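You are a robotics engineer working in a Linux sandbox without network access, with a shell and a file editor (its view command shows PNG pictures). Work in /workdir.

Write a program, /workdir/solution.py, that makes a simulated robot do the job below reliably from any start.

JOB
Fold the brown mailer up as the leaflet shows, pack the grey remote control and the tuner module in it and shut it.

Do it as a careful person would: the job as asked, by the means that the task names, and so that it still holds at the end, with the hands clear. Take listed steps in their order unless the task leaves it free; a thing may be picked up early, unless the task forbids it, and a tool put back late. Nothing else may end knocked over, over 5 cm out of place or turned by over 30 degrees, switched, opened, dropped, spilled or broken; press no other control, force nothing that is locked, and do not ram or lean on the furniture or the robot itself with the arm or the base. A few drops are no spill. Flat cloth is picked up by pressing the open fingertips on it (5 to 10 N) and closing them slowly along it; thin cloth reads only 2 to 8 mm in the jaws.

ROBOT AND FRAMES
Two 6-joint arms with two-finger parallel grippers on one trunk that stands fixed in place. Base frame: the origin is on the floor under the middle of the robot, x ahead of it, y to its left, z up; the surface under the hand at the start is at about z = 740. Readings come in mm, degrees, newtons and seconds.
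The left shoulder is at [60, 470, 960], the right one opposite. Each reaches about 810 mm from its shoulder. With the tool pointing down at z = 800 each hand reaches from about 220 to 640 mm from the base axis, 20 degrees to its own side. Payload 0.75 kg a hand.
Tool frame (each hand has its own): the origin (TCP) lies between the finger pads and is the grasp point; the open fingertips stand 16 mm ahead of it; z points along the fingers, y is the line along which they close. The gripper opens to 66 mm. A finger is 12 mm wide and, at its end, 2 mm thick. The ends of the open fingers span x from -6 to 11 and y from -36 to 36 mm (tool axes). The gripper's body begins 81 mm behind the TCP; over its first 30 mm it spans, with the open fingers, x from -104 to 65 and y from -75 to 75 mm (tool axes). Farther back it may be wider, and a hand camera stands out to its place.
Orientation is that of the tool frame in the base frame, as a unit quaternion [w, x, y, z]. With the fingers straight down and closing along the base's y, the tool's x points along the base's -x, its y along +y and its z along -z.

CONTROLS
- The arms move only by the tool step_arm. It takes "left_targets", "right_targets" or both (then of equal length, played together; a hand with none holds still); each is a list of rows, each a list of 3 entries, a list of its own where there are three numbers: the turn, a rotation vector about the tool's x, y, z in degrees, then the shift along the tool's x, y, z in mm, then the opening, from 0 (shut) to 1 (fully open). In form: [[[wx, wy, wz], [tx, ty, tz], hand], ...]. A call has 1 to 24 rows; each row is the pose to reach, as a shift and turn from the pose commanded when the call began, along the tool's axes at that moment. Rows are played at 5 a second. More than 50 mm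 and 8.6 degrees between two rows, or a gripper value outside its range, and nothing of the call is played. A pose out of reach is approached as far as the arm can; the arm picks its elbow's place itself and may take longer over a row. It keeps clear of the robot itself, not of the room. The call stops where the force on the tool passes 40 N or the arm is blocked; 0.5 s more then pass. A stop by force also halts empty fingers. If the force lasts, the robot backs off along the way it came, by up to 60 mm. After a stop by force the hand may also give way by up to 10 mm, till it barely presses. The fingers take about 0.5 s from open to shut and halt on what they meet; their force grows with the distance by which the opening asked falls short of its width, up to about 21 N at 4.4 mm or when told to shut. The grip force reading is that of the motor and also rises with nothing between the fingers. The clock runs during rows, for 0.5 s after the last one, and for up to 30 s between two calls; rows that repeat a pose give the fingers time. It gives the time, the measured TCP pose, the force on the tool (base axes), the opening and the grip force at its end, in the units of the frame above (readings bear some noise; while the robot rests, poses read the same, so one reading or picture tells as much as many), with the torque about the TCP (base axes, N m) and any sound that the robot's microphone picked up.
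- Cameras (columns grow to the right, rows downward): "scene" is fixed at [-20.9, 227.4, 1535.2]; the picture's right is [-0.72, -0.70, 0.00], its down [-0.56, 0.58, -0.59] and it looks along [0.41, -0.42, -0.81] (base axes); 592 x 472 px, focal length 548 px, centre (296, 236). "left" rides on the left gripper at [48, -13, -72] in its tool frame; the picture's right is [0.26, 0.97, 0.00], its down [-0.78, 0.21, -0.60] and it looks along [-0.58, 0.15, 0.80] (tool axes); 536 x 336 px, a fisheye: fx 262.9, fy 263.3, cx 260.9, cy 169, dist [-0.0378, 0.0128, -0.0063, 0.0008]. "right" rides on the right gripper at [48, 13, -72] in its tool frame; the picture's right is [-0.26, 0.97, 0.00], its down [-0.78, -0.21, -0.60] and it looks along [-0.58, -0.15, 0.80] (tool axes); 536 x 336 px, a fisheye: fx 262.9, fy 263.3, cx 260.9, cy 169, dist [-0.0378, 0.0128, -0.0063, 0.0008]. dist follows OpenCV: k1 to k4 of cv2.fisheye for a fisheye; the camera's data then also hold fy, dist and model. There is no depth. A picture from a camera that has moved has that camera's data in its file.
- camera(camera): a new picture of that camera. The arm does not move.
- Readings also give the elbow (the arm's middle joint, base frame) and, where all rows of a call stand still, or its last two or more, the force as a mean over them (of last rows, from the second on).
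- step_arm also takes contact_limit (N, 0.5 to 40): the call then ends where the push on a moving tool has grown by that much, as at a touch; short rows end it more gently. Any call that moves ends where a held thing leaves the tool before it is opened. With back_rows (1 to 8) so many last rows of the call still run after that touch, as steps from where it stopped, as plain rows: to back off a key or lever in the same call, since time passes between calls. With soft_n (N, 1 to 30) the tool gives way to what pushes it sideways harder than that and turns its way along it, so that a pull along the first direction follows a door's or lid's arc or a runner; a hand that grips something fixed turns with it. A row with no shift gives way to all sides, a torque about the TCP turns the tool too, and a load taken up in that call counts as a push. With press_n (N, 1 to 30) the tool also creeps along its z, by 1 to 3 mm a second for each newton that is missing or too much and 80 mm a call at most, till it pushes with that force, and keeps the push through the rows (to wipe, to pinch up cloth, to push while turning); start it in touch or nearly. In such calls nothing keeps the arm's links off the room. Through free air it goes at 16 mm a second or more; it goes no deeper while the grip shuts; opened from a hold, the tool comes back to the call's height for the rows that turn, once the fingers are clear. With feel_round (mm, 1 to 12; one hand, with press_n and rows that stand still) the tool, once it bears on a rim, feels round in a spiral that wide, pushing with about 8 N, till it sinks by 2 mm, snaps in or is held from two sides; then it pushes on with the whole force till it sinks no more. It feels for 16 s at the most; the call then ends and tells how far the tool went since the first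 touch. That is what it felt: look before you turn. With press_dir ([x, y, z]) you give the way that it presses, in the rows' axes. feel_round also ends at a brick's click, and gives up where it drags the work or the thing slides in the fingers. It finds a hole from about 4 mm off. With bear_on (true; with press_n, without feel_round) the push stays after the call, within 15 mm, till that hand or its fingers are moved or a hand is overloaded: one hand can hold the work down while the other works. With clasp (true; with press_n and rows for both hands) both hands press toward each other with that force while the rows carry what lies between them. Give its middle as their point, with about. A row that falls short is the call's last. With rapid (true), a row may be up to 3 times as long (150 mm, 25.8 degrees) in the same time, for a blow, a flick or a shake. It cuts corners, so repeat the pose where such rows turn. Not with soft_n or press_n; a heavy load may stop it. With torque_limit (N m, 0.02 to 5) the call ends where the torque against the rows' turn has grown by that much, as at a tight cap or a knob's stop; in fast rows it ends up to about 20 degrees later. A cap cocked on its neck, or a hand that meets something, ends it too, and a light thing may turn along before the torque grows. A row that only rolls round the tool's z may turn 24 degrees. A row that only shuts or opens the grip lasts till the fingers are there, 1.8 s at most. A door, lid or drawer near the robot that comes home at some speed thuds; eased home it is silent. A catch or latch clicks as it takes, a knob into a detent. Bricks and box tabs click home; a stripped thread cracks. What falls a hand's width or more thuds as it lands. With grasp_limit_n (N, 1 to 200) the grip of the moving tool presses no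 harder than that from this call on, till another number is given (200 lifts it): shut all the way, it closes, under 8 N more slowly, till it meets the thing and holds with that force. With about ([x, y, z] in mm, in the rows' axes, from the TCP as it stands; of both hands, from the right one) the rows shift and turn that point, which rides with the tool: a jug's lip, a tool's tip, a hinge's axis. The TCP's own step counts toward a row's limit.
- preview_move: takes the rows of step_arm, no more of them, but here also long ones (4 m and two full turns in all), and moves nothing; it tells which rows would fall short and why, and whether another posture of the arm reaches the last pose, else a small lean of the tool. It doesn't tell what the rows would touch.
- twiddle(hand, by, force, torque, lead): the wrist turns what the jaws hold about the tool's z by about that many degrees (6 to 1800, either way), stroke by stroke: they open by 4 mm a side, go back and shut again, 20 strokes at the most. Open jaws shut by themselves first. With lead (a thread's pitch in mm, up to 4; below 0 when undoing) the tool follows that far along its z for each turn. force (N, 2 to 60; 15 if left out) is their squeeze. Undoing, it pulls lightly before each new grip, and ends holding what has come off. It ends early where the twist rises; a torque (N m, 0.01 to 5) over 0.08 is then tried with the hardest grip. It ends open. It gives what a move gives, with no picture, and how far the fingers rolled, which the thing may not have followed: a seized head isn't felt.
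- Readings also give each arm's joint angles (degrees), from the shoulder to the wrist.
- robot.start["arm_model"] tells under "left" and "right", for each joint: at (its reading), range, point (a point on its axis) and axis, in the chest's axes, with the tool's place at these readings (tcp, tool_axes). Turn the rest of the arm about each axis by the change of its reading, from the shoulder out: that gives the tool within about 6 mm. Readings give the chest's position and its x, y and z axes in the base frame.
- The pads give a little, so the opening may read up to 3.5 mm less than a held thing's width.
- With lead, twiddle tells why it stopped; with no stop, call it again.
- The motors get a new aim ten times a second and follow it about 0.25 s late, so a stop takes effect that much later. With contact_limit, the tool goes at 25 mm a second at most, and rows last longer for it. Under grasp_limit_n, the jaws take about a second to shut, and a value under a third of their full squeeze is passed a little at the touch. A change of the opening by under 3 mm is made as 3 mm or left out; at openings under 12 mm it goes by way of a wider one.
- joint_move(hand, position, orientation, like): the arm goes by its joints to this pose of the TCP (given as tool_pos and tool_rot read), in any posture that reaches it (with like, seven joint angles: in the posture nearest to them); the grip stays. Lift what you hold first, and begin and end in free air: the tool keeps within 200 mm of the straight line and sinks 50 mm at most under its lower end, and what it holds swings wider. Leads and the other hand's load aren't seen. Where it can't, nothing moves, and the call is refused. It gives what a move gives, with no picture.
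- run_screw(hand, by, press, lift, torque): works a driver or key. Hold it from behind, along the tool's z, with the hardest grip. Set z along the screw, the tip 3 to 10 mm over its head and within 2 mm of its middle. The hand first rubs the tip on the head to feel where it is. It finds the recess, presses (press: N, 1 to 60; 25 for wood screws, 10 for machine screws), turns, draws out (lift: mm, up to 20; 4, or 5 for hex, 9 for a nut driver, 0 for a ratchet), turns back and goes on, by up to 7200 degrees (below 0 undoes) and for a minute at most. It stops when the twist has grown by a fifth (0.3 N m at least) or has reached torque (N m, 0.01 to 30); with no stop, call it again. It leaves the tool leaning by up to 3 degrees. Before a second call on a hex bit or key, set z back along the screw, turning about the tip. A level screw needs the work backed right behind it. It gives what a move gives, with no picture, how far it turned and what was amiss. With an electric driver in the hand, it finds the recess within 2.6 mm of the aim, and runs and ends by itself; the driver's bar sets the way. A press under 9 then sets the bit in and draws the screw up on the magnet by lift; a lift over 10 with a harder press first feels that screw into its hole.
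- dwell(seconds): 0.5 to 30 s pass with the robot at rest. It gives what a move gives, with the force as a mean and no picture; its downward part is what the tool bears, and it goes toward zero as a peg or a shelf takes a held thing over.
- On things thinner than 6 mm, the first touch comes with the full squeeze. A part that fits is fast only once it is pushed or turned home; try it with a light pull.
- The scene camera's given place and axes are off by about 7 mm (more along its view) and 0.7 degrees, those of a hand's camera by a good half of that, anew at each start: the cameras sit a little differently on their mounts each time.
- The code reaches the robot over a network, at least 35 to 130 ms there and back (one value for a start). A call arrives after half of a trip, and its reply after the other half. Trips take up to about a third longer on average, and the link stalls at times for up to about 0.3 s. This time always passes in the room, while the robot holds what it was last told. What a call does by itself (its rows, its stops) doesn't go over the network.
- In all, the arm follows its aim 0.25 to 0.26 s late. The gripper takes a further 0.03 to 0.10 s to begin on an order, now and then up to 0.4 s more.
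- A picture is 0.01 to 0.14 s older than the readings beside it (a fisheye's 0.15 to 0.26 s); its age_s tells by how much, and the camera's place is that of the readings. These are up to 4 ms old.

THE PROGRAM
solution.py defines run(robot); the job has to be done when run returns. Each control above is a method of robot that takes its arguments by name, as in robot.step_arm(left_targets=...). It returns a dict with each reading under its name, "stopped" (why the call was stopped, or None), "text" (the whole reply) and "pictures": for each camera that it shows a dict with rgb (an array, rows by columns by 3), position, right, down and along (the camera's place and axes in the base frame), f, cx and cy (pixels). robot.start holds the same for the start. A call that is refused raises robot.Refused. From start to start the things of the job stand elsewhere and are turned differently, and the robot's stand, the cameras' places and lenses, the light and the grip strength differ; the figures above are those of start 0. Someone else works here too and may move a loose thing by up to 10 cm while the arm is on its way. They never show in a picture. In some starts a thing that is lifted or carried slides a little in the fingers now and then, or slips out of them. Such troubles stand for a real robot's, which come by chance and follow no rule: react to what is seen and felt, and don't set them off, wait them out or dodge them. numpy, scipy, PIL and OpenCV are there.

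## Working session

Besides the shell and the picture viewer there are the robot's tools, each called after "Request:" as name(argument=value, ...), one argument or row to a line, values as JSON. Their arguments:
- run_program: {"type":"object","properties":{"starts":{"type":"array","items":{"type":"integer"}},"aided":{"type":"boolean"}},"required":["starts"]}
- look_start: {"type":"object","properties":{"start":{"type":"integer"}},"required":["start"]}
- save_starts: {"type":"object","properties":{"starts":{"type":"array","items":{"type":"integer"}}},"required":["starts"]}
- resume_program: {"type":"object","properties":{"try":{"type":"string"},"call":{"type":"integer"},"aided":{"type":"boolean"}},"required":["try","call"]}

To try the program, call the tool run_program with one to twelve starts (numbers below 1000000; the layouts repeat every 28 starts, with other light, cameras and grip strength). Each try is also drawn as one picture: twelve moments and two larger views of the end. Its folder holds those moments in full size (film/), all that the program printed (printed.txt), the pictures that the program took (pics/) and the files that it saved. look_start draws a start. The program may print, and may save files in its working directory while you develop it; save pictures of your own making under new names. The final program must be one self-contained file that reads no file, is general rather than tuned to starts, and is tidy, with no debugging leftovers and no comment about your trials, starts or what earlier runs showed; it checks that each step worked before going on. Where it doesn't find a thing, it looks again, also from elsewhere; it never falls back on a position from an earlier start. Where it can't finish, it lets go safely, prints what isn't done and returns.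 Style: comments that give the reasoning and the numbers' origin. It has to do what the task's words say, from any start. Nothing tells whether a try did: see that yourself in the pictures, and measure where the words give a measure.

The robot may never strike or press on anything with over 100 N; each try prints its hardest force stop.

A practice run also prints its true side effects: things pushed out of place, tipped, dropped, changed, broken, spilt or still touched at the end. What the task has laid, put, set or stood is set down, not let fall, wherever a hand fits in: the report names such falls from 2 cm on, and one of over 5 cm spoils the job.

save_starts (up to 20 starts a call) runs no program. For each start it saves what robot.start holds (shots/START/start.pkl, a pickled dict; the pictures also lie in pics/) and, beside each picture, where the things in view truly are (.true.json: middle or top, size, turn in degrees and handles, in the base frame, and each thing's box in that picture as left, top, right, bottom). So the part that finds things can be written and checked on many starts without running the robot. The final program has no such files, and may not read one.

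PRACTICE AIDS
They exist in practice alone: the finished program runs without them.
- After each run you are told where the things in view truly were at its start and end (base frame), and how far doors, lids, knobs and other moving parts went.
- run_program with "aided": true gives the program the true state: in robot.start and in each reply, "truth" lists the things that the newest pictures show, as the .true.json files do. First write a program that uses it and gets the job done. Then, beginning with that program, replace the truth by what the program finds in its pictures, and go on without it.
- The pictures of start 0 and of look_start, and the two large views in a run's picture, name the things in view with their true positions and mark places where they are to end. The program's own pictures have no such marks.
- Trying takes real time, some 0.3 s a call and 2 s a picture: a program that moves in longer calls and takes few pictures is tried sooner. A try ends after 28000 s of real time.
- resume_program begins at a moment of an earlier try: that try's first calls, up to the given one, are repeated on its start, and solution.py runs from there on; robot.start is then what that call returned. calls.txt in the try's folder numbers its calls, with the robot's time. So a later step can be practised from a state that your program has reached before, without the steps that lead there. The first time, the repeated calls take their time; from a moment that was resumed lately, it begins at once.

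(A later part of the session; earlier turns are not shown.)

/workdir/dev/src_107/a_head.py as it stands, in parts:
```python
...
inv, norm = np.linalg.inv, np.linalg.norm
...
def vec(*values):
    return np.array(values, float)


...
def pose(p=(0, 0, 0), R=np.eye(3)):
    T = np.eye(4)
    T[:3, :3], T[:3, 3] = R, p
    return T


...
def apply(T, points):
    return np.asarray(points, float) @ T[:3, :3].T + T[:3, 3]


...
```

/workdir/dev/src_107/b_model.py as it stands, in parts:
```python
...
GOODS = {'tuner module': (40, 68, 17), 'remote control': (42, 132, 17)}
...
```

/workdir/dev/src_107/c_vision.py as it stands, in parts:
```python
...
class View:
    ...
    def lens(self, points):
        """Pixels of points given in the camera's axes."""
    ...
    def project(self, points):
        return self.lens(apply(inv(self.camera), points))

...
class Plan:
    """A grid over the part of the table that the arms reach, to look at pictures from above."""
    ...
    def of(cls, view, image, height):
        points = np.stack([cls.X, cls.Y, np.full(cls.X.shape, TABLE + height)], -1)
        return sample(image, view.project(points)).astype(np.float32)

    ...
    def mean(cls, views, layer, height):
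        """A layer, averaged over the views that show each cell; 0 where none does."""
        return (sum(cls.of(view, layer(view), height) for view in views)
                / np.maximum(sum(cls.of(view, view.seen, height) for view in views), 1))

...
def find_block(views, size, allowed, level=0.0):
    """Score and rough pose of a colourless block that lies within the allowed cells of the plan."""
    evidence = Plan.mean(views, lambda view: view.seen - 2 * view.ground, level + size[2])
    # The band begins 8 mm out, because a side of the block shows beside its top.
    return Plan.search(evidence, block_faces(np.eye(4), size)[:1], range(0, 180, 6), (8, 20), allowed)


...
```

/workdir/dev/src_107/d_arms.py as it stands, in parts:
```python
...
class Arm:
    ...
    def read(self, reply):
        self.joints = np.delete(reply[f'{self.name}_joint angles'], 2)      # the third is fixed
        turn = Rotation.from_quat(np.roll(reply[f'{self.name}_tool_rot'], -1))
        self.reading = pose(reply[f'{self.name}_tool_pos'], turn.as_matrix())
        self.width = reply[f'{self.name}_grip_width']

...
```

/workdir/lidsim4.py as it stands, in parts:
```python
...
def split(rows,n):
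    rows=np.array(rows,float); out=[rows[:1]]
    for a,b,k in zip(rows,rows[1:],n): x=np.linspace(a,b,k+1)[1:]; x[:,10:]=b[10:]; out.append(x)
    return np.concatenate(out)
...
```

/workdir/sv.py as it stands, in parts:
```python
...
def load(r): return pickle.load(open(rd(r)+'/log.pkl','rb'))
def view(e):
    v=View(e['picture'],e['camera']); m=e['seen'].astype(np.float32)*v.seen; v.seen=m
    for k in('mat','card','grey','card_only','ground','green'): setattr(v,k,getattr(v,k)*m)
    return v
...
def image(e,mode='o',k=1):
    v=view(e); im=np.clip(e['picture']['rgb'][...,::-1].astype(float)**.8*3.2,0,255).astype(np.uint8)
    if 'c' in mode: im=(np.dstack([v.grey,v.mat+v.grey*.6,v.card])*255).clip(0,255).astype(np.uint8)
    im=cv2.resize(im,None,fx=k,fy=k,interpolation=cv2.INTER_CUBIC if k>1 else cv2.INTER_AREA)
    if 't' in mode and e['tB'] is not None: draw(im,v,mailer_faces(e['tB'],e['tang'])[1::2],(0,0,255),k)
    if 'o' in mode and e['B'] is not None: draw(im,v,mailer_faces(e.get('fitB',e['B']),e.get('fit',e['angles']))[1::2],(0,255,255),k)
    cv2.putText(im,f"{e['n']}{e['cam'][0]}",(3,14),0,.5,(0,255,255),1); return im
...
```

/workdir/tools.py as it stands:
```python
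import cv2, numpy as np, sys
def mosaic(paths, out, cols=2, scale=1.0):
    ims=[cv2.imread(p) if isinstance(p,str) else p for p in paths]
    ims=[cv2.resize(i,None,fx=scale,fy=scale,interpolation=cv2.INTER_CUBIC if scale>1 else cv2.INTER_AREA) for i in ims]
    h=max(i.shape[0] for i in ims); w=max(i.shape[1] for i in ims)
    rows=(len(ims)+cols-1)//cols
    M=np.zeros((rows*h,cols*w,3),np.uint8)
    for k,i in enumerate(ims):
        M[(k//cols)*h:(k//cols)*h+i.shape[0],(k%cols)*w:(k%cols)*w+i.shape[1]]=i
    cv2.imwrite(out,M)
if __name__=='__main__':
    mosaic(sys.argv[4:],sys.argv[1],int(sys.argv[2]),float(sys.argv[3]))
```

```bash
cd /workdir; cat src/b_model.py src/c_vision.py
```

```text
# ---------------------------------------------------------------------------- mailer and goods

CARD = 2.8                      # thickness of the corrugated card
HALF = CARD / 2
# Creases of the flat blank, as measured on it, in the mailer's frame.
WALL_X, LID_X, TUCK_X, END_X = 56.4, 117.6, 227.2, 282.0
EAR_Y, SIDE_Y, TOP_Y, WING_Y = 90.0, 93.3, 154.4, 82.4


def blank_panels():
    """name: (parent, a point on its crease, the crease's axis, outline); parents come first."""
    def both_sides(half):
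        return half + [(x, -y) for x, y in reversed(half)]

    def both_ends(half):
        return half + [(-x, y) for x, y in reversed(half)]

    front = [(-107.5, .1), (-108.8, 5), (-112.5, 8.7), (-117.5, 10), (-117.5, EAR_Y), (-WALL_X, EAR_Y)]
    tuck = [(TUCK_X, 78.5), (260, 78.5), (268.4, 76.8), (275.6, 72), (280.3, 65), (END_X, 56.5)]
    ear = [(60.5, EAR_Y), (60.5, 140), (63, 143), (99.5, 143), (113.3, 118.5), (115.3, EAR_Y)]
    inner = [(54, 161.2), (51, 221), (40, 221), (38, 224), (21, 224), (19, 221)]
    wing = [(120.7, WING_Y), (122.3, 92), (127.5, 103.5), (136.5, 114), (149.5, 125), (166, 135),
            (202.5, 135), (220.5, WING_Y)]
    panels = {
        'floor': (None, None, None, both_sides([(-WALL_X, SIDE_Y), (WALL_X, SIDE_Y)])),
        'front': ('floor', (-WALL_X, 0, 0), Y_AXIS, both_sides(front)),
        'back': ('floor', (WALL_X, 0, 0), -Y_AXIS, both_sides([(WALL_X, EAR_Y), (LID_X, EAR_Y)])),
        'lid': ('back', (LID_X, 0, 0), -Y_AXIS, both_sides([(LID_X, WING_Y), (TUCK_X, WING_Y)])),
        'tuck': ('lid', (TUCK_X, 0, 0), -Y_AXIS, both_sides(tuck))}
    for side, sign in (('left', 1), ('right', -1)):
        for name, parent, crease, outline in (
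                ('front ear', 'front', EAR_Y, [(-x, y) for x, y in ear]),
                ('back ear', 'back', EAR_Y, ear),
                ('outer', 'floor', SIDE_Y, both_ends([(58, SIDE_Y), (58, TOP_Y)])),
                ('top', f'{side} outer', TOP_Y, both_ends([(54, TOP_Y), (54, 161.2)])),
                ('inner', f'{side} top', 161.2, both_ends(inner)),
                ('wing', 'lid', WING_Y, wing)):
            panels[f'{side} {name}'] = (parent, (0, sign * crease, 0), sign * X_AXIS,
                                        [(x, sign * y) for x, y in outline])
    return panels


PANELS = blank_panels()
RIMS = {name: dense(panel[3], 4) for name, panel in PANELS.items()}
# Width, length and height; the tuner's plug, 12 mm long, is left out.
GOODS = {'tuner module': (40, 68, 17), 'remote control': (42, 132, 17)}


def panel_frames(angles):
    """Where each panel's middle plane goes, in the mailer's frame, at these crease angles."""
    frames = {'floor': pose((0, 0, HALF))}
    for name, (parent, point, axis, _) in PANELS.items():
        if parent:
            frames[name] = frames[parent] @ turn_about(point, axis, angles.get(name, 0.0))
    return frames


def mailer_faces(B, angles):
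    """Both faces of every panel, as polygons in the room, for a mailer at pose B."""
    frames = panel_frames(angles)
    return [apply(B @ frames[name], np.c_[rim, np.full(len(rim), z)])
            for name, rim in RIMS.items() for z in (-HALF, HALF)]


def block_faces(T, size):
    """Faces of a block that stands at pose T with its width along x."""
    w, l, h = size[0] / 2, size[1] / 2, size[2]
    ring = [(w, l), (-w, l), (-w, -l), (w, -l)]
    faces = [[(*c, z) for c in ring] for z in (0, h)]
    faces += [[(*a, 0), (*b, 0), (*b, h), (*a, h)] for a, b in zip(ring, ring[1:] + ring[:1])]
    return [apply(T, dense(face, 3)) for face in faces]


# -------------------------------------------------------------------------------------- vision

def ramp(value, zero, one):
    return np.clip((value - zero) / (one - zero), 0, 1).astype(np.float32)


def sample(image, uv):
    return map_coordinates(image, [uv[..., 1], uv[..., 0]], order=1)


def stated_pose(picture):
    """A camera's pose as the picture gives it (its axes are rounded, hence the SVD)."""
    U, _, V = np.linalg.svd(np.c_[picture['right'], picture['down'], picture['along']])
    return pose(picture['position'], U @ V)


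class View:
    """A picture, its camera's pose, and how much each pixel looks like card, mat or grey."""

    def __init__(self, picture, camera, fingers=()):
        self.picture, self.camera = picture, camera
        self.shape = picture['rgb'].shape[:2]
        # Ratios of the channels do not change with shade. The green mat is in every picture and
        # serves as the white balance: its log ratios are taken to be -0.19 and 0.19.
        rgb = cv2.GaussianBlur(picture['rgb'].astype(np.float32), (0, 0), .8) + 4
        red, yellow = np.log(rgb[..., 0] / rgb[..., 1]), np.log(rgb[..., 1] / rgb[..., 2])
        light = rgb.max(-1)
        green = (red < -.1) & (yellow > .03) & (light > 40)
        mat_light = 100.0
        if green.sum() > 1500:
            red -= np.median(red[green]) + .19
            yellow -= np.median(yellow[green]) - .19
            mat_light = np.median(light[green])
        # Then grey things lie near (0.04, 0.02) and card near (0.15, 0.26). In a bright picture card
        # clips in red, and then in green; what is lost is put back along the line between those two.
        yellow *= 1 + .6 * ramp(rgb[..., 1], 250, 258)
        red += ramp(rgb[..., 0], 243, 255) * np.maximum(.04 + .45 * yellow - red, 0)
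        brown = .4 * red + .9 * yellow
        # The corners of a fisheye's picture are black, and the fingers hide a part.
        seen = cv2.circle(np.zeros(self.shape, np.uint8), (int(picture['cx']), int(picture['cy'])),
                          int(1.05 * picture['f']), 1, -1)
        for finger in fingers:
            cv2.fillConvexPoly(seen, cv2.convexHull(self.lens(finger).astype(np.int32)), 0)
        self.seen = cv2.erode(seen, np.ones((7, 7), np.uint8)).astype(np.float32)
        # Very dark pixels have no hue to speak of, nor have those burnt out by a glint.
        hued = ramp(light, 25, 45) * ramp(rgb.min(-1), 245, 215) * self.seen
        self.mat = ramp(red, 0, -.09) * ramp(light / mat_light, 2.1, 1.7) * hued
        self.green = self.mat * ramp(yellow, -.05, .05)
        self.card = ramp(brown, .11, .18) * ramp(red, 0, .06) * hued        # the bare table counts too
        self.ground = np.maximum(self.mat, self.card)
        self.grey = (self.seen - self.ground) * ramp(light / mat_light, .75, 1.05)
        self.card_only = self.card - np.maximum(self.mat, self.grey)
        self.warmth = rgb @ np.float32((2, -1, -1))

    def lens(self, points):
        """Pixels of points given in the camera's axes."""
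        p = self.picture
        side = np.hypot(points[..., 0], points[..., 1]) + 1e-9
        if 'dist' in p:
            angle = np.minimum(np.arctan2(side, points[..., 2]), 1.6)
            scale = angle * np.polyval([*p['dist'][::-1], 1], angle ** 2) / side
        else:
            scale = 1 / np.maximum(points[..., 2], 1)
        return points[..., :2] * scale[..., None] * (p['f'], p.get('fy', p['f'])) + (p['cx'], p['cy'])

    def project(self, points):
        return self.lens(apply(inv(self.camera), points))

    def cover(self, polygons):
        """Mask of the pixels that polygons (in pixels) cover."""
        mask = np.zeros(self.shape, np.uint8)
        for polygon in polygons:
            cv2.fillPoly(mask, [np.round(polygon * 16).astype(np.int32)], 1, shift=4)
        return mask


class Plan:
    """A grid over the part of the table that the arms reach, to look at pictures from above."""
    CELL = 3.0
    X0, Y0 = 120.0, -620.0
    X, Y = np.meshgrid(np.arange(X0, 800, CELL), np.arange(Y0, 560, CELL))

    @classmethod
    def of(cls, view, image, height):
        points = np.stack([cls.X, cls.Y, np.full(cls.X.shape, TABLE + height)], -1)
        return sample(image, view.project(points)).astype(np.float32)

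    @classmethod
    def mean(cls, views, layer, height):
        """A layer, averaged over the views that show each cell; 0 where none does."""
        return (sum(cls.of(view, layer(view), height) for view in views)
                / np.maximum(sum(cls.of(view, view.seen, height) for view in views), 1))

    @classmethod
    def cover(cls, polygons, grow=0):
        mask = np.zeros(cls.X.shape, np.uint8)
        for polygon in polygons:
            cv2.fillPoly(mask, [np.round((polygon[:, :2] - (cls.X0, cls.Y0)) / cls.CELL).astype(np.int32)], 1)
        return cls.grown(mask, grow)

    @classmethod
    def grown(cls, mask, by):
        return cv2.distanceTransform((mask == 0).astype(np.uint8), cv2.DIST_L2, 5) * cls.CELL <= by

    @classmethod
    def filled(cls, mask, by):
        """The mask without its holes and notches of up to that radius."""
        return ~cls.grown(~cls.grown(mask, by), by)

    @classmethod
    def search(cls, evidence, polygons, yaws, rim, allowed=True):
        """Best place of a flat shape: the evidence is to be 1 within it and -1 in a band round it.

        rim gives the band's inner and outer distance. Returns a score of at most 1, and the pose.
        """
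        n = int((max(norm(p[:, :2], axis=1).max() for p in polygons) + rim[1]) / cls.CELL) + 1
        best = (-1.0, None)
        for yaw in yaws:
            shape = np.zeros((2 * n + 1, 2 * n + 1), np.uint8)
            for p in polygons:
                cv2.fillPoly(shape, [np.round((p @ rot(Z_AXIS, yaw).T)[:, :2] / cls.CELL + n).astype(np.int32)], 1)
            band = cls.grown(shape, rim[1]) & ~cls.grown(shape, rim[0])
            kernel = np.float32(shape / shape.sum() - band / band.sum()) / 2
            score = cv2.filter2D(evidence, -1, kernel, borderType=cv2.BORDER_CONSTANT) * allowed
            at = np.unravel_index(score.argmax(), score.shape)
            if score[at] > best[0]:
                best = (float(score[at]), on_table(cls.X[at], cls.Y[at], yaw))
        return best


def find_blank(view):
    """Score and rough pose of the flat blank; hidden parts count neither for nor against it."""
    evidence = Plan.of(view, view.card - view.mat, CARD)
    return Plan.search(evidence, mailer_faces(np.eye(4), {})[::2], range(-180, 180, 5), (0, 25))


def match_outline(view, polygons, inside, outside, contrast, reach):
    """Pair the silhouette of polygons (in pixels) with steps from inside to outside in the picture.

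    Returns the indices of the paired points, their outward normals, their distances from the
    step, and how many silhouette points were in view.
    """
    mask = view.cover(polygons).astype(np.float32)
    uv = np.concatenate(polygons)
    along = np.concatenate([np.roll(p, -1, 0) - np.roll(p, 1, 0) for p in polygons])
    normal = along[:, ::-1] * (1, -1) / (norm(along, axis=1, keepdims=True) + 1e-9)
    normal *= np.where(sample(mask, uv + 2 * normal) > .5, -1, 1)[:, None]
    keep = (sample(view.seen, uv + 3 * normal) > .9) & (sample(view.seen, uv - 3 * normal) > .9)
    keep &= (sample(mask, uv - 1.5 * normal) > .9) & (sample(mask, uv - 3 * normal) > .9)
    keep &= (sample(mask, uv + 1.3 * normal) < .3) & (sample(mask, uv + 4 * normal) < .1)
    index = np.flatnonzero(keep)
    offsets = np.arange(-reach, reach + .1, .5)
    line = uv[index, None] + normal[index, None] * np.arange(-reach - 3, reach + 3.1, .5)[:, None]
    a, b, c = (sample(image, line) for image in (inside, outside, contrast))
    n = len(offsets)
    step = (a[:, :n] + a[:, 2:n + 2]) * (b[:, 10:n + 10] + b[:, 12:]) / 4
    slope = c[:, 4:n + 4] - c[:, 8:n + 8]
    best = np.argmax(step * slope * np.exp(-(offsets / reach) ** 2), 1).clip(1, n - 2)
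    rows = np.arange(len(index))
    before, peak, after = (slope[rows, best + k] for k in (-1, 0, 1))
    distance = offsets[best] + (.25 * (before - after) / np.minimum(before - 2 * peak + after, -1e-6)).clip(-.5, .5)
    good = (step[rows, best] > .4) & (peak > 0)
    return index[good], normal[index[good]], distance[good], len(index)


class Fit:
    """Bends a model onto its silhouette in a picture (robust Gauss-Newton with a prior).

    model(x) gives polygons in the camera's axes; sigma is how far each x may be from zero;
    reaches are the search distances, in pixels, of the rounds.
    """

    def __init__(self, view, model, sigma, evidence, reaches):
        sigma = np.asarray(sigma, float)
        self.x, self.count, self.share, self.error = np.zeros(len(sigma)), 0, 0.0, np.inf
        for reach in reaches:
            polygons = [view.lens(p) for p in model(self.x)]
            index, normal, distance, in_view = match_outline(view, polygons, *evidence, reach)
            if len(index) < 12:
                self.count = 0
                return
            uv = np.concatenate(polygons)[index]
            J = np.stack([((view.lens(np.concatenate(model(self.x + d))[index]) - uv) * normal).sum(1) / .05
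                          for d in .05 * np.eye(len(sigma))], 1)
            # Neighbouring points err together, so each counts as if it were several times worse.
            scale, step = max(reach / 5, .6), np.zeros(len(sigma))
            for _ in range(8):
                weight = 1 / (1 + ((J @ step - distance) / scale) ** 2) / (2 * scale) ** 2
                self.information = J.T * weight @ J
                step = np.linalg.solve(self.information + np.diag(sigma ** -2),
                                       J.T @ (weight * distance) - self.x / sigma ** 2)
            self.x = self.x + step
            miss = abs(J @ step - distance)
            self.count, self.error = int((miss < 1.5).sum()), float(np.median(miss))
            self.share = self.count / in_view

    def spread(self):
        """How uncertain each x is from the picture alone."""
        return np.sqrt(np.diag(inv(self.information + 1e-4 * np.eye(len(self.x)))))


def card_evidence(view):
    return view.card, np.maximum(view.mat, view.grey), view.warmth


def fit_camera(view, B, rough):
    """Where the camera truly is, from the outline of the flat blank at B."""
    faces = mailer_faces(B, {})
    camera = view.camera
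    if rough:
        # An uncalibrated hand is up to 6 degrees and 25 mm off, which looks like 10 degrees.
        points = np.stack([Plan.X, Plan.Y, np.full(Plan.X.shape, TABLE + CARD)], -1)
        blank = Plan.cover(faces)
        inner, outer = blank & Plan.grown(~blank, 12), Plan.grown(blank, 12) & ~blank
        sign = np.r_[np.ones(inner.sum()), -np.ones(outer.sum())][::7]
        points = apply(inv(camera), np.r_[points[inner], points[outer]][::7])
        evidence = view.card - view.mat
        tilts = np.arange(-12, 12.1, 1.5)
        turns = [from_rotvec((a, b, c)) for a in tilts for b in tilts for c in (-6, -3, 0, 3, 6)]
        camera = camera @ pose(R=max(turns, key=lambda R: sample(evidence, view.lens(points @ R)) @ sign))

    def model(x):
        to_camera = inv(camera @ from_six(x))
        return [apply(to_camera, face) for face in faces]

    fit = Fit(view, model, (20, 20, 20, 6, 6, 6), card_evidence(view), (18, 12, 8, 5, 3, 3))
    return camera @ from_six(fit.x), fit


def overlap(view, B, angles):
    """Pixels of card, less those of anything else, within the mailer's silhouette."""
    mask = view.cover([view.project(face) for face in mailer_faces(B, angles)[::2]])
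    return (mask * view.card_only).sum()


def scan_crease(view, B, angles, name, choices):
    """The best of these angles for a crease; a slight pull toward the expected one settles ties."""
    return float(max(choices, key=lambda a: overlap(view, B, {**angles, name: a}) - abs(a - angles.get(name, 0))))


def scan_place(view, B, angles):
    """The best pose for a mailer that may have been moved by 10 cm."""
    shifts = range(-112, 113, 16)
    return max((B @ planar((x, y, yaw)) for x in shifts for y in shifts for yaw in range(-20, 21, 10)),
               key=lambda T: overlap(view, T, angles))


def fit_mailer(view, B, angles, loose, reach=20):
    """Pose and crease angles of the mailer, starting from B and angles.

    loose tells for each crease that may have turned by how many degrees.
    """
    names = list(loose)

    def state(x):
        return B @ planar(x), {**angles, **{n: angles.get(n, 0.0) + d for n, d in zip(names, x[3:])}}

    def model(x):
        T, turned = state(x)
        return mailer_faces(inv(view.camera) @ T, turned)

    reaches = [r for r in (20, 14, 9, 6, 4, 3, 3) if r <= reach]
    fit = Fit(view, model, [10, 10, 4, *loose.values()], card_evidence(view), reaches)
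    return *state(fit.x), fit


def find_block(views, size, allowed, level=0.0):
    """Score and rough pose of a colourless block that lies within the allowed cells of the plan."""
    evidence = Plan.mean(views, lambda view: view.seen - 2 * view.ground, level + size[2])
    # The band begins 8 mm out, because a side of the block shows beside its top.
    return Plan.search(evidence, block_faces(np.eye(4), size)[:1], range(0, 180, 6), (8, 20), allowed)


def fit_block(view, T, size):
    """A colourless block's pose from its outline, starting from T."""
    faces = block_faces(np.eye(4), size)

    def model(x):
        # Blur lets the ground's colour eat into the block, so it may look a little smaller.
        return [apply(inv(view.camera) @ T @ planar(x), face * (1 + x[3] / size[0], 1 + x[4] / size[1], 1)) for face in faces]

    fit = Fit(view, model, (8, 8, 6, 2, 3), (view.seen - view.ground, view.ground, -view.ground), (12, 8, 5, 4))
    return T @ planar(fit.x), fit
```

```bash
cd /workdir; python3 sv.py 109_38:398,419,429,442,459,474; cp v/a.png v/b.png; M=n K=0.75 C=4 python3 sv.py 109_41:$(python3 -c "
import pickle
L=pickle.load(open('runs/109_start41/log.pkl','rb'))
print(','.join([str(e['n']) for e in L if e['by'].startswith('scan_table')][:12]))"); grep -E 'find|MAP' runs/109_start41/say.txt | head -20
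```

```text
#8 . find_blank:3 l [-13.7 277.9 331. ] e [ 0 -1 -2] F [-5  4 -4] w 65.9 o 7  B[349 -31   0]
#39 MAP room 657.0 edge 370.0
#39 . find 132 0.68 [ 444. -281.  138.]
#39 . find 68 0.51 [573. 241.  12.]
#48 . find 132 0.78 [ 447. -278.  132.]
#48 . find 68 0.55 [576. 241.  12.]
#57 . find 132 0.68 [ 438. -284.  132.]
#57 . find 68 0.48 [516.  16.  66.]
#73 MAP room 660.0 edge 370.0
#73 . find 132 0.67 [ 444. -281.  138.]
#73 . find 68 0.50 [573. 244.  12.]
#82 . find 132 0.77 [ 447. -278.  132.]
#82 . find 68 0.55 [576. 238.  12.]
#91 . find 132 0.69 [ 441. -284.  138.]
#91 . find 68 0.47 [573. 244.  12.]
#107 MAP room 657.0 edge 370.0
#107 . find 132 0.68 [ 447. -278.  138.]
#107 . find 68 0.50 [573. 241.  12.]
#116 . find 132 0.77 [ 447. -278.  132.]
#116 . find 68 0.54 [576. 241.  12.]
```

View /workdir/v/b.png

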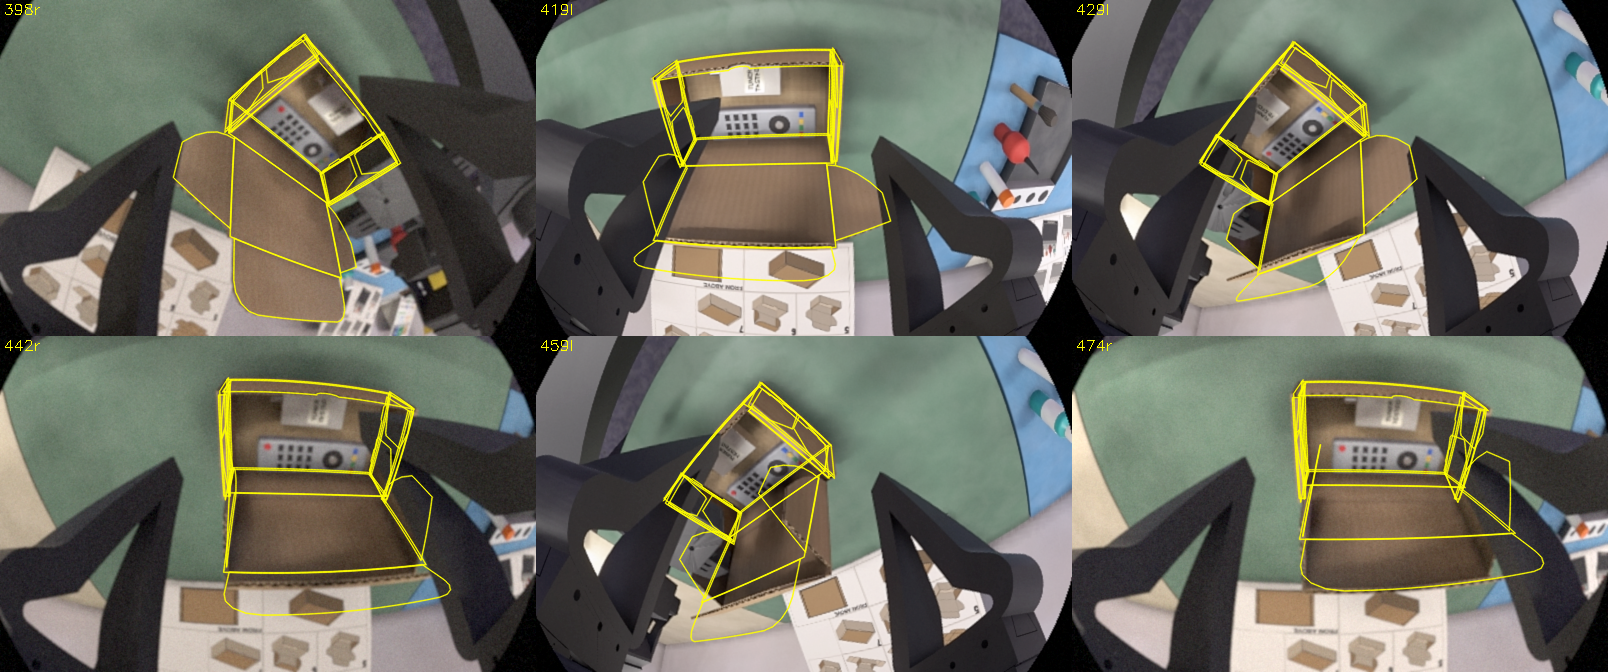

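View /workdir/v/a.png

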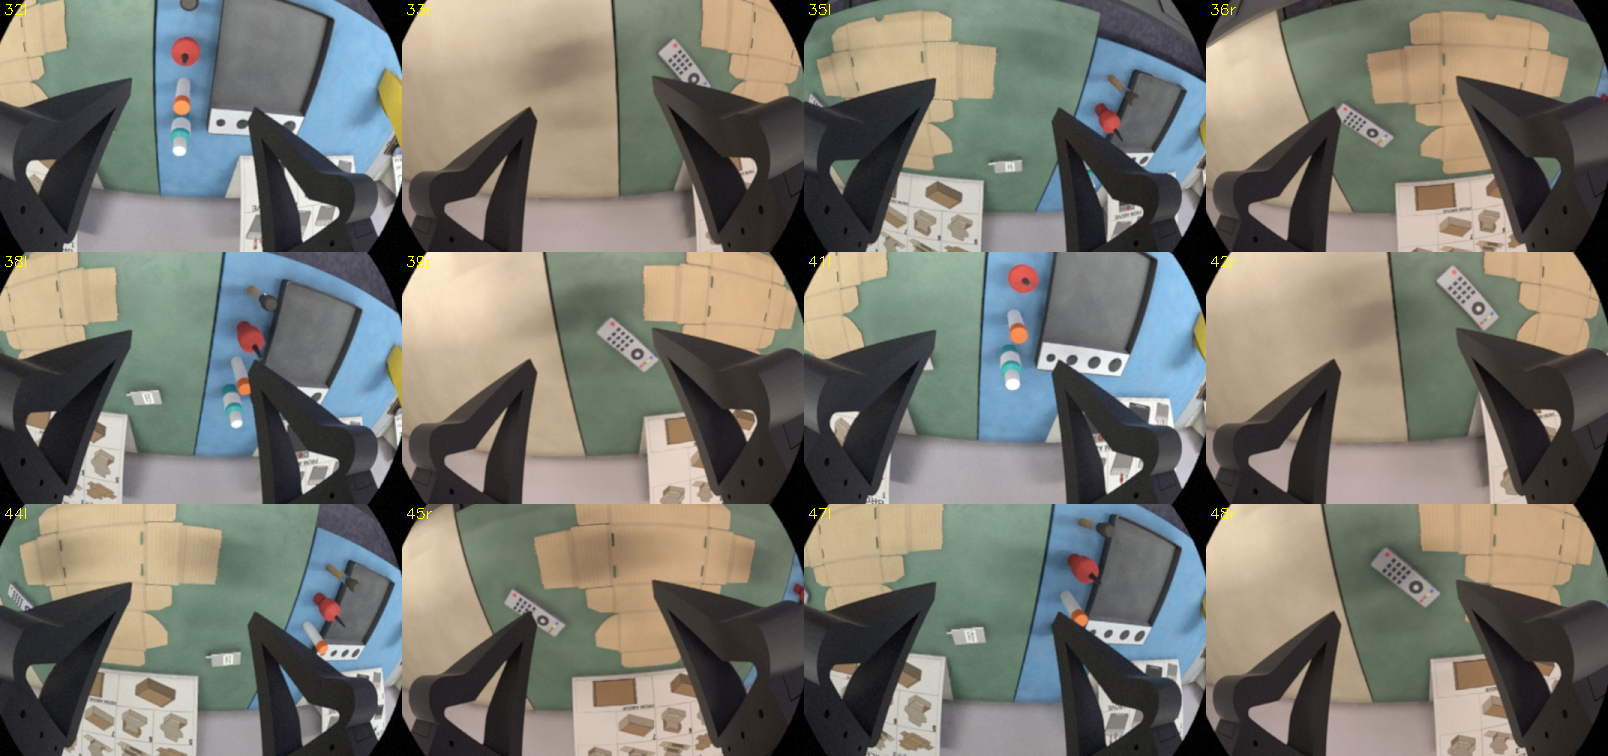

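```bash
cd /workdir; M=c python3 sv.py 109_38:419,429,442 109_41:35,38,47
```

```text
(no output)
```

View /workdir/v/a.png

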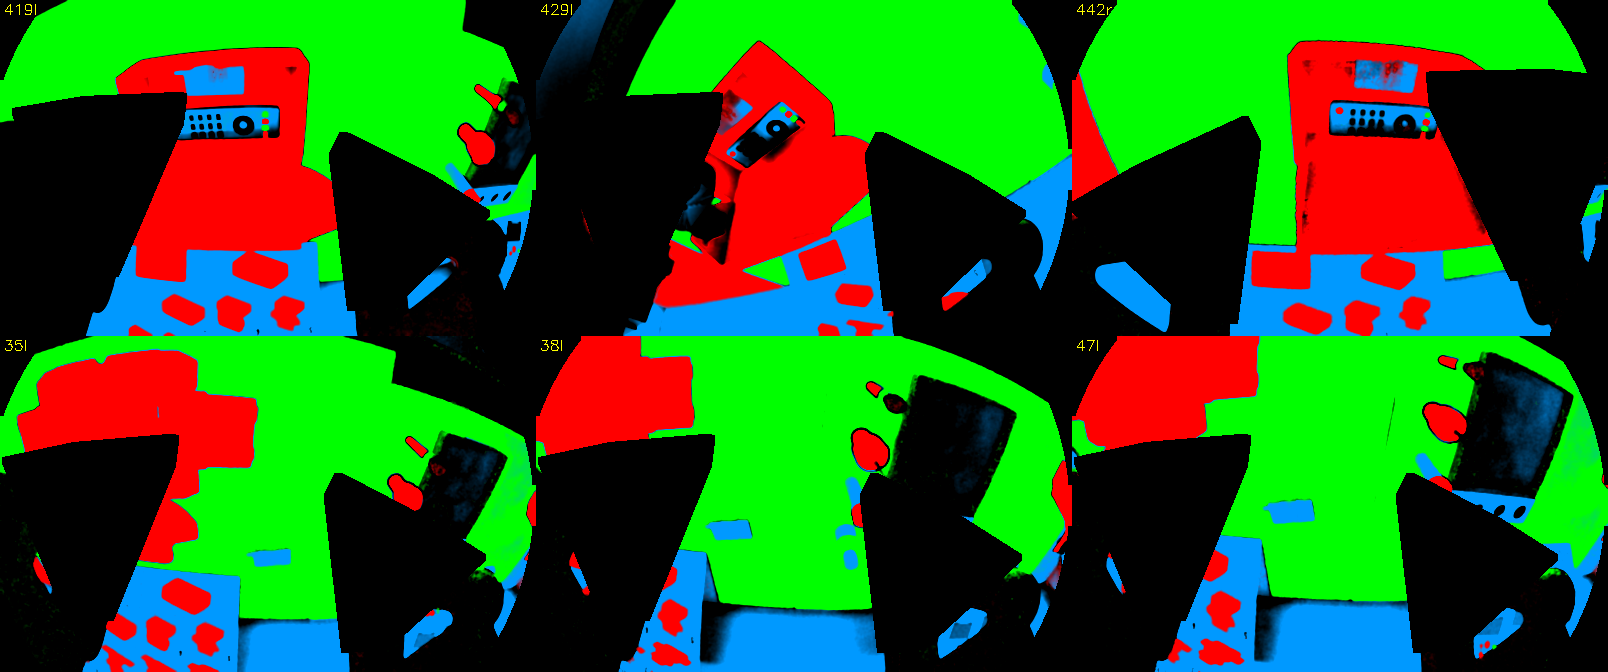

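```bash
cd /workdir; cat > t1.py <<'E'
from sv import *
L=load('109_41'); V=[(e['n'],e['cam'],view(e)) for e in L if e['by'].startswith('scan_table')][:18]
near=np.hypot(Plan.X-579,Plan.Y-234)<40
ims=[]
for n,c,v in V:
    s,T=find_block([v],GOODS['tuner module'],near)
    ev=Plan.of(v,v.seen-2*v.ground,17); sn=Plan.of(v,v.seen,17)
    i,j=int((234-Plan.Y0)/3),int((579-Plan.X0)/3)
    print(n,c,round(s,2),None if T is None else T[:2,3],sn[i-8:i+8,j-8:j+8].mean().round(2))
    if sn[i-8:i+8,j-8:j+8].mean()>.05: ims.append(cv2.resize(np.dstack([((ev[i-25:i+25,j-25:j+25]+1)*127).astype(np.uint8)]*3),None,fx=4,fy=4,interpolation=0))
mosaic(ims,'v/a.png',6,1)
E
python3 t1.py; cat src/d_arms.py | sed -n 1,302p
```

```text
32 left 0.18 [588. 268.] 0.0
33 right 0.2 [594. 229.] 0.75
35 left 0.91 [573. 241.] 1.0
36 right 0.0 [615. 247.] 0.0
38 left 0.92 [573. 247.] 1.0
39 right 0.04 [609. 208.] 1.0
41 left 0.22 [552. 262.] 0.0
42 right 0.27 [588. 196.] 0.39
44 left 0.88 [576. 238.] 1.0
45 right 0.0 [573. 202.] 0.0
47 left 0.92 [576. 244.] 1.0
48 right 0.25 [540. 226.] 1.0
50 left 0.13 [591. 268.] 0.0
51 right 0.2 [567. 208.] 0.79
53 left 0.92 [573. 238.] 1.0
54 right 0.17 [570. 271.] 0.0
56 left 0.92 [570. 247.] 1.0
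57 right 0.03 [603. 205.] 1.0

# ---------------------------------------------------------------------------------------- arms

# The links after each of the six moving joints, from the robot's arm model, and the joints' ranges
# (the wrist is kept on one side of straight, so that it never has to flip).
LINKS = vec((0, 0, 0), (59.4, 0, 299.9), (0, 0, 300), (0, 0, 0), (0, 0, 0), (0, 0, 199.8))
JOINT_MIN, JOINT_MAX = vec(-175, -104, 2, -175, 6, -175), vec(175, 70, 178, 175, 126, 175)
# Identified for these arms: degrees by which friction makes a joint trail its command, degrees by
# which it hangs under it for each N m of the arm's weight, and N m per degree with which it pulls.
JOINT_LAG = vec(.2, .6, .42, .2, .23, .2)
JOINT_SAG = vec(0, .13, .145, .6, .35, 0)
JOINT_STIFFNESS = vec(.75, 4.7, 4, .19, .7, .19)
# Likely sizes of the errors in the readings: joint zeros, the shoulder's place and tilt, the
# camera's place and tilt on the hand, and each joint's sag in degrees per N m.
ERROR_SIZES = vec(.7, .7, .7, 3, 3, 3, 8, 8, 8, .6, .6, .6, 3, 3, 6, .4, .4, .4, .01, .1, .15, .6, .4, .01)
OPEN = 66.0
TIP = vec(2, 0, 16.5)           # where the shut fingertips meet, in the tool's axes
# Corners of a finger up to its widest part; y is counted outward from its pad.
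FINGER = vec(*[(x, y, z) for xs, ys, z in (((-3, 8), (0, 2), 16.5), ((-17, 19), (4, 20), -20),
                                           ((-25, 26), (6, 25), -42)) for x in xs for y in ys])

# What a hand is to do: its true pose, its opening (0 to 1) and the force that it is to exert.
Row = namedtuple('Row', 'pose grip force', defaults=(np.zeros(3),))
# A row as the motors get it: the joint angles, their lead over friction, and the pose to command.
Order = namedtuple('Order', 'row joints lead command')


def joint_margin(q):
    return -180.0 if q is None else float(min((q - JOINT_MIN).min(), (JOINT_MAX - q).min()))


class Arm:
    """One arm: its kinematics, the errors of its readings, and its last order."""

    def __init__(self, name, sign, reply):
        self.name, self.sign = name, sign
        self.mirror = np.diag((1.0, sign, 1.0))
        self.shoulder = vec(60, 470 * sign, 960)
        self.axes = [-sign * Z_AXIS, Y_AXIS, Y_AXIS, -sign * Z_AXIS, Y_AXIS, -sign * Z_AXIS]
        camera_axes = vec((.256 * sign, -.775, -.577), (.967, .206 * sign, .153 * sign), (0, -.597, .802))
        self.mount = pose((48, -12.8 * sign, -71.7), Rotation.from_matrix(camera_axes).as_matrix())
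        self.errors = np.zeros(len(ERROR_SIZES))
        self.load = None        # the name of the good in the hand
        self.read(reply)
        self.stand(self.width / OPEN)

    def read(self, reply):
        self.joints = np.delete(reply[f'{self.name}_joint angles'], 2)      # the third is fixed
        turn = Rotation.from_quat(np.roll(reply[f'{self.name}_tool_rot'], -1))
        self.reading = pose(reply[f'{self.name}_tool_pos'], turn.as_matrix())
        self.width = reply[f'{self.name}_grip_width']

    def stand(self, grip):
        """At the start and after a stop, the robot's command is only roughly known: it is near the reading."""
        self.order = Order(Row(self.tool(), min(grip, 1.0)), self.joints, np.zeros(6), self.reading)
        self.command_known = False

    @property
    def row(self):
        return self.order.row

    def chain(self, q):
        """The tool's pose at these joint angles, and a point on and the way of each joint's axis."""
        p, R, points, axes = self.shoulder, np.eye(3), [], []
        for angle, axis, link in zip(q, self.axes, LINKS):
            points.append(p)
            axes.append(R @ axis)
            R = R @ rot(axis, angle)
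            p = p + R @ link
        return pose(p, R), np.array(points), np.array(axes)

    def solve(self, T):
        """Joint angles for a pose as it would read, or None if it is too far away."""
        wrist = T[:3, 3] - T[:3, :3] @ LINKS[5] - self.shoulder
        upper, fore, offset = norm(LINKS[1]), norm(LINKS[2]), np.arctan2(LINKS[1][0], LINKS[1][2])
        c = (wrist @ wrist - upper ** 2 - fore ** 2) / (2 * upper * fore)
        if abs(c) > 1:
            return None
        bend = np.arccos(c)
        lift = np.arctan2(norm(wrist[:2]), wrist[2]) - np.arctan2(fore * np.sin(bend), upper + fore * c)
        swing = np.arctan2(wrist[1], wrist[0])
        M = (rot(Z_AXIS, np.degrees(swing)) @ rot(Y_AXIS, np.degrees(lift + bend))).T @ T[:3, :3]
        return np.degrees([-self.sign * swing, lift - offset, bend + offset,
                           -self.sign * np.arctan2(M[1, 2], M[0, 2]), np.arccos(M[2, 2].clip(-1, 1)),
                           -self.sign * np.arctan2(M[2, 1], -M[2, 0])])

    def weights(self, q):
        """N m that the upper arm, forearm and hand (0.8, 0.75 and 0.9 kg) put on each joint."""
        T, points, axes = self.chain(q)
        masses = ((1, .8, (points[1] + points[2]) / 2), (2, .75, .55 * points[2] + .45 * points[3]),
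                  (4, .9, points[3] + 90 * T[:3, 2]))
        return sum(kg * 9.81e-3 * np.cross(middle - points, axes)[:, 2] * (np.arange(6) <= last)
                   for last, kg, middle in masses)

    def true_pose(self, q, errors, weights):
        """Where the tool is when the joints read q."""
        shoulder = pose(self.shoulder) @ from_six(errors[6:12]) @ pose(-self.shoulder)
        return shoulder @ self.chain(q + errors[:6] + weights * errors[18:])[0]

    def pose_at(self, q):
        return self.true_pose(q, self.errors, self.weights(q))

    def tool(self):
        """Where the tool is now. The pose reading is finer than the joint readings."""
        q = self.solve(self.reading)
        return self.pose_at(self.joints if q is None else q)

    def joints_for(self, T):
        """Joint readings at which the tool truly has pose T, or None."""
        guess = T
        for _ in range(3):
            q = self.solve(guess)
            if q is None:
                return None
            guess = guess @ inv(self.pose_at(q)) @ T
        return self.solve(guess)

    def margin(self, T):
        """Degrees left to the nearest joint limit at pose T; negative if it is out of reach."""
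        return joint_margin(self.joints_for(T))

    def next_order(self, last, row):
        """The order that brings the tool from the last one to a row.

        The joints are springs, so the command has to lie beyond the wanted pose: by their friction
        in the way they last moved, and by as much as they give under the wanted force and the weight.
        """
        q = self.joints_for(row.pose)
        if joint_margin(q) < 1 or abs(q - last.joints).max() > 100:
            raise Trouble(f'the {self.name} hand cannot reach {row.pose[:3, 3].round()}')
        lead = np.clip(last.lead + 4 * (q - last.joints), -JOINT_LAG, JOINT_LAG)
        T, points, axes = self.chain(q)
        give = np.cross(axes, apply(T, TIP) - points) @ row.force / 1000 / JOINT_STIFFNESS
        return Order(row, q, lead, self.chain(q + lead + give - JOINT_SAG * self.weights(q))[0])

    def line(self, rows, mm=30, deg=6):
        """Rows in straight lines through the given ones, at most mm and deg apart."""
        path, start = [], self.row.pose
        for row in rows:
            distance, angle = gap(start, row.pose)
            n = int(max(distance / mm, angle / deg)) + 1
            path += [row._replace(pose=blend(start, row.pose, k / n)) for k in range(1, n + 1)]
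            start = row.pose
        return path

    def swing(self, row):
        """Rows to a far pose with all joints turning evenly, which keeps them within their ranges."""
        start, end = self.order.joints, self.joints_for(row.pose)
        if joint_margin(end) < 1:
            raise Trouble(f'the {self.name} hand cannot reach {row.pose[:3, 3].round()}')
        shares = np.linspace(0, 1, int(abs(end - start).max() / 3) + 2)
        poses = [self.pose_at(start + s * (end - start)) for s in shares]
        steps = np.cumsum([0] + [max(gap(a, b) / vec(30, 6)) + 1e-6 for a, b in zip(poses, poses[1:])])
        shares = np.interp(np.linspace(0, steps[-1], int(steps[-1]) + 2)[1:], steps, shares)
        return [row._replace(pose=self.pose_at(start + s * (end - start))) for s in shares]


class Rig:
    """Moves both arms and takes pictures."""

    def __init__(self, robot):
        self.robot = robot
        self.arms = self.left, self.right = Arm('left', 1, robot.start), Arm('right', -1, robot.start)
        self.movers, self.clicks = [], 0

    def other(self, arm):
        return self.right if arm is self.left else self.left

    @staticmethod
    def orders_for(paths):
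        """Orders for paths played together, with rows put in between where a step is too long."""
        orders = {arm: [arm.order] for arm in paths}
        for i in range(max(map(len, paths.values()))):
            moves = {arm: (orders[arm][-1], arm.next_order(orders[arm][-1], path[min(i, len(path) - 1)]))
                     for arm, path in paths.items()}
            # The robot takes up to 50 mm and 8.6 degrees a row.
            n = 1 + int(max(max(*gap(a.command, b.command) / vec(42, 7.8), abs(b.joints - a.joints).max() / 14)
                            for a, b in moves.values()))
            for arm, (a, b) in moves.items():
                for share in np.arange(1, n) / n:
                    row = Row(blend(a.row.pose, b.row.pose, share), b.row.grip,
                              a.row.force + share * (b.row.force - a.row.force))
                    orders[arm].append(arm.next_order(orders[arm][-1], row))
                orders[arm].append(arm.next_order(orders[arm][-1], b.row) if n > 1 else b)
        return {arm: path[1:] for arm, path in orders.items()}

    def play(self, paths, **options):
        """Play rows for one hand or both. Nothing moves unless all of them are within reach."""
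        orders, stops = self.orders_for(paths), 0
        self.movers = list(paths)
        while all(orders.values()):
            targets = {}
            for arm, path in orders.items():
                steps = [to_six(inv(arm.order.command) @ order.command).tolist() for order in path[:24]]
                targets[f'{arm.name}_targets'] = [[s[3:], s[:3], float(o.row.grip)] for s, o in zip(steps, path)]
            reply = self.robot.step_arm(**targets, **options)
            self.clicks += str(reply.get('heard')).count('click')
            for arm in self.arms:
                arm.read(reply)
            if reply['stopped']:
                stops += 1
                orders = self.after_stop(reply['stopped'], orders, stops)
                continue
            for arm, path in orders.items():
                arm.order, orders[arm] = path[:24][-1], path[24:]
            if any('out of reach' in key for key in reply):
                for arm in orders:
                    arm.stand(arm.row.grip)
                raise Trouble('the robot would not go all the way')

    def after_stop(self, why, orders, stops):
        """Orders for the rest of a move that was cut short, if it is safe to go on.

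        That is so when card has slid out of the jaws, or when the other hand, which only holds the
        mailer down, felt a jolt. Any stop ends that hand's push, so the push is taken up again.
        """
        row, hand = re.search(r'row (\d+)', why), re.search(r'\((left|right) hand', why)
        done = int(row[1]) if row else 1
        holders = [arm for arm in self.arms if arm not in orders]
        harmless = stops < 4 and ('left the tool' in why or hand and hand[1] in [arm.name for arm in holders])
        slipped = 'left the tool' in why and any(arm.load for arm in orders)
        orders = {arm: path[min(done, len(path)) - 1:] for arm, path in orders.items()}
        wanted = {**{arm: arm.order for arm in holders}, **{arm: path[0] for arm, path in orders.items()}}
        for arm, order in wanted.items():
            arm.stand(order.row.grip)
        for arm in wanted if harmless and not slipped else holders:
            self.pin_command(arm, wanted[arm])
        if slipped or not harmless:
            raise (Slipped if slipped else Trouble)(why)
        return self.orders_for({arm: [order.row for order in path] for arm, path in orders.items()})

    def pin_command(self, arm, order):
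        """step_arm only takes steps from a command that it does not tell; joint_move sets it outright."""
        if arm.command_known:
            return
        turn = np.roll(Rotation.from_matrix(order.command[:3, :3]).as_quat(), 1)
        try:
            reply = self.robot.joint_move(hand=arm.name, position=order.command[:3, 3].tolist(),
                                          orientation=turn.tolist(), like=np.insert(arm.joints, 2, 0).tolist())
        except self.robot.Refused:
            return      # the next far move tries again
        for each in self.arms:
            each.read(reply)
            if reply['stopped']:
                each.stand(each.row.grip)
        if not reply['stopped']:
            arm.order, arm.command_known = order, True

    def trace(self, arm, rows, **options):
        self.play({arm: list(rows)}, **options)

    def go(self, arm, *rows, mm=30, deg=6, wait=0, **options):
        """Straight lines through rows, then wait so many rows for the arm or the fingers."""
        self.trace(arm, arm.line(rows, mm, deg) + [rows[-1]] * wait, **options)

    def travel(self, arm, row, wait=0):
        """A far move through free air."""
        self.trace(arm, arm.swing(row) + [row] * wait)
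        self.pin_command(arm, arm.order)

    def grip(self, arm, opening, **options):
        """Move only the fingers; three rows give them their half second."""
        self.trace(arm, [arm.row._replace(grip=opening)] * 3, **options)

    def press(self, arm, *forces):
        """Push down with these forces, one a row."""
        self.trace(arm, [arm.row._replace(force=-force * Z_AXIS) for force in forces])

    def rise(self, arm, height, **options):
        self.go(arm, Row(pose(height * Z_AXIS) @ arm.row.pose, arm.row.grip), **options)

    def back_out(self, arm):
        """Let go and get clear from wherever a move ended: back along the tapered fingers, then up."""
        grip = min((arm.width + 16) / OPEN, 1.0)
        self.trace(arm, [Row(arm.tool(), grip)] * 3, grasp_limit_n=200)
        for way in (-arm.row.pose[:3, 2], Z_AXIS):
            rows = []
            for distance in range(12, 85, 12):
                T = pose(distance * way) @ arm.row.pose
                if T[2, 3] > TABLE + 250 or arm.margin(T) < 3:
                    break
                rows.append(Row(T, grip))
            if rows:
                self.trace(arm, rows)

    def park(self, *arms):
        """Open hands, pointing down, high up and 330 mm to their own side."""
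        self.play({arm: arm.swing(Row(pose((330, 330 * arm.sign, 1000), aim(-20 * arm.sign, 90)), 1.0))
                   for arm in arms})
        for arm in arms:
            self.pin_command(arm, arm.order)

    def look(self, arm=None):
        """A view from a hand's camera, or from the scene camera."""
        name = arm.name if arm else 'scene'
        picture = self.robot.camera(camera=name)['pictures'][name]
        if not arm:
            return View(picture, stated_pose(picture))
        arm.reading = stated_pose(picture) @ inv(arm.mount)
        mount = arm.mount @ from_six(arm.errors[12:18])
        fingers = [apply(inv(mount), (FINGER + (0, arm.width / 2, 0)) * (1, side, 1)) for side in (1, -1)]
        return View(picture, arm.tool() @ mount, fingers)
```

View /workdir/v/a.png

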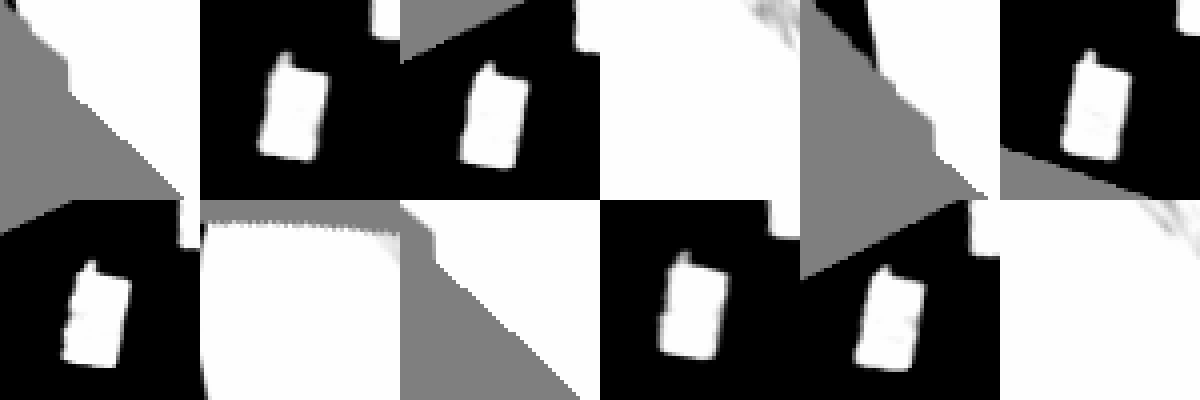

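```bash
cd /workdir; cat > t2.py <<'E'
from sv import *
exec(open('src/d_arms.py').read().split('class Rig')[0])
L=load('109_41'); ims=[]
for e in L:
    if e['n'] in (39,38):
        im=image(e,'n',1.4); v=view(e)
        m=cv2.resize((v.seen>0).astype(np.uint8),None,fx=1.4,fy=1.4,interpolation=0)
        cv2.drawContours(im,cv2.findContours(m,cv2.RETR_LIST,cv2.CHAIN_APPROX_NONE)[0],-1,(0,255,255),1)
        cv2.circle(im,(v.project(vec(579,234,757))*1.4).astype(int),6,(0,0,255),2)
        sign=1 if e['cam']=='left' else -1
        ca=vec((.256 * sign, -.775, -.577), (.967, .206 * sign, .153 * sign), (0, -.597, .802)); mount=pose((48, -12.8 * sign, -71.7), Rotation.from_matrix(ca).as_matrix())
        F=vec(*[(x, y, z) for xs, ys, z in (((-25, 26), (6, 25), -42),((-25, 26), (12, 42), -68)) for x in xs for y in ys])
        for side in (1,-1):
            p=v.lens(apply(inv(mount),(F+(0,33,0))*(1,side,1)))*1.4
            cv2.polylines(im,[cv2.convexHull(p.astype(np.int32))],True,(255,0,255),1)
        ims.append(im)
mosaic(ims,'v/a.png',2,1)
E
python3 t2.py; grep -n FINGER src/*.py dry*.py
```

```text
src/d_arms.py:19:FINGER = vec(*[(x, y, z) for xs, ys, z in (((-3, 8), (0, 2), 16.5), ((-17, 19), (4, 20), -20),
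src/d_arms.py:301:        fingers = [apply(inv(mount), (FINGER + (0, arm.width / 2, 0)) * (1, side, 1)) for side in (1, -1)]
```

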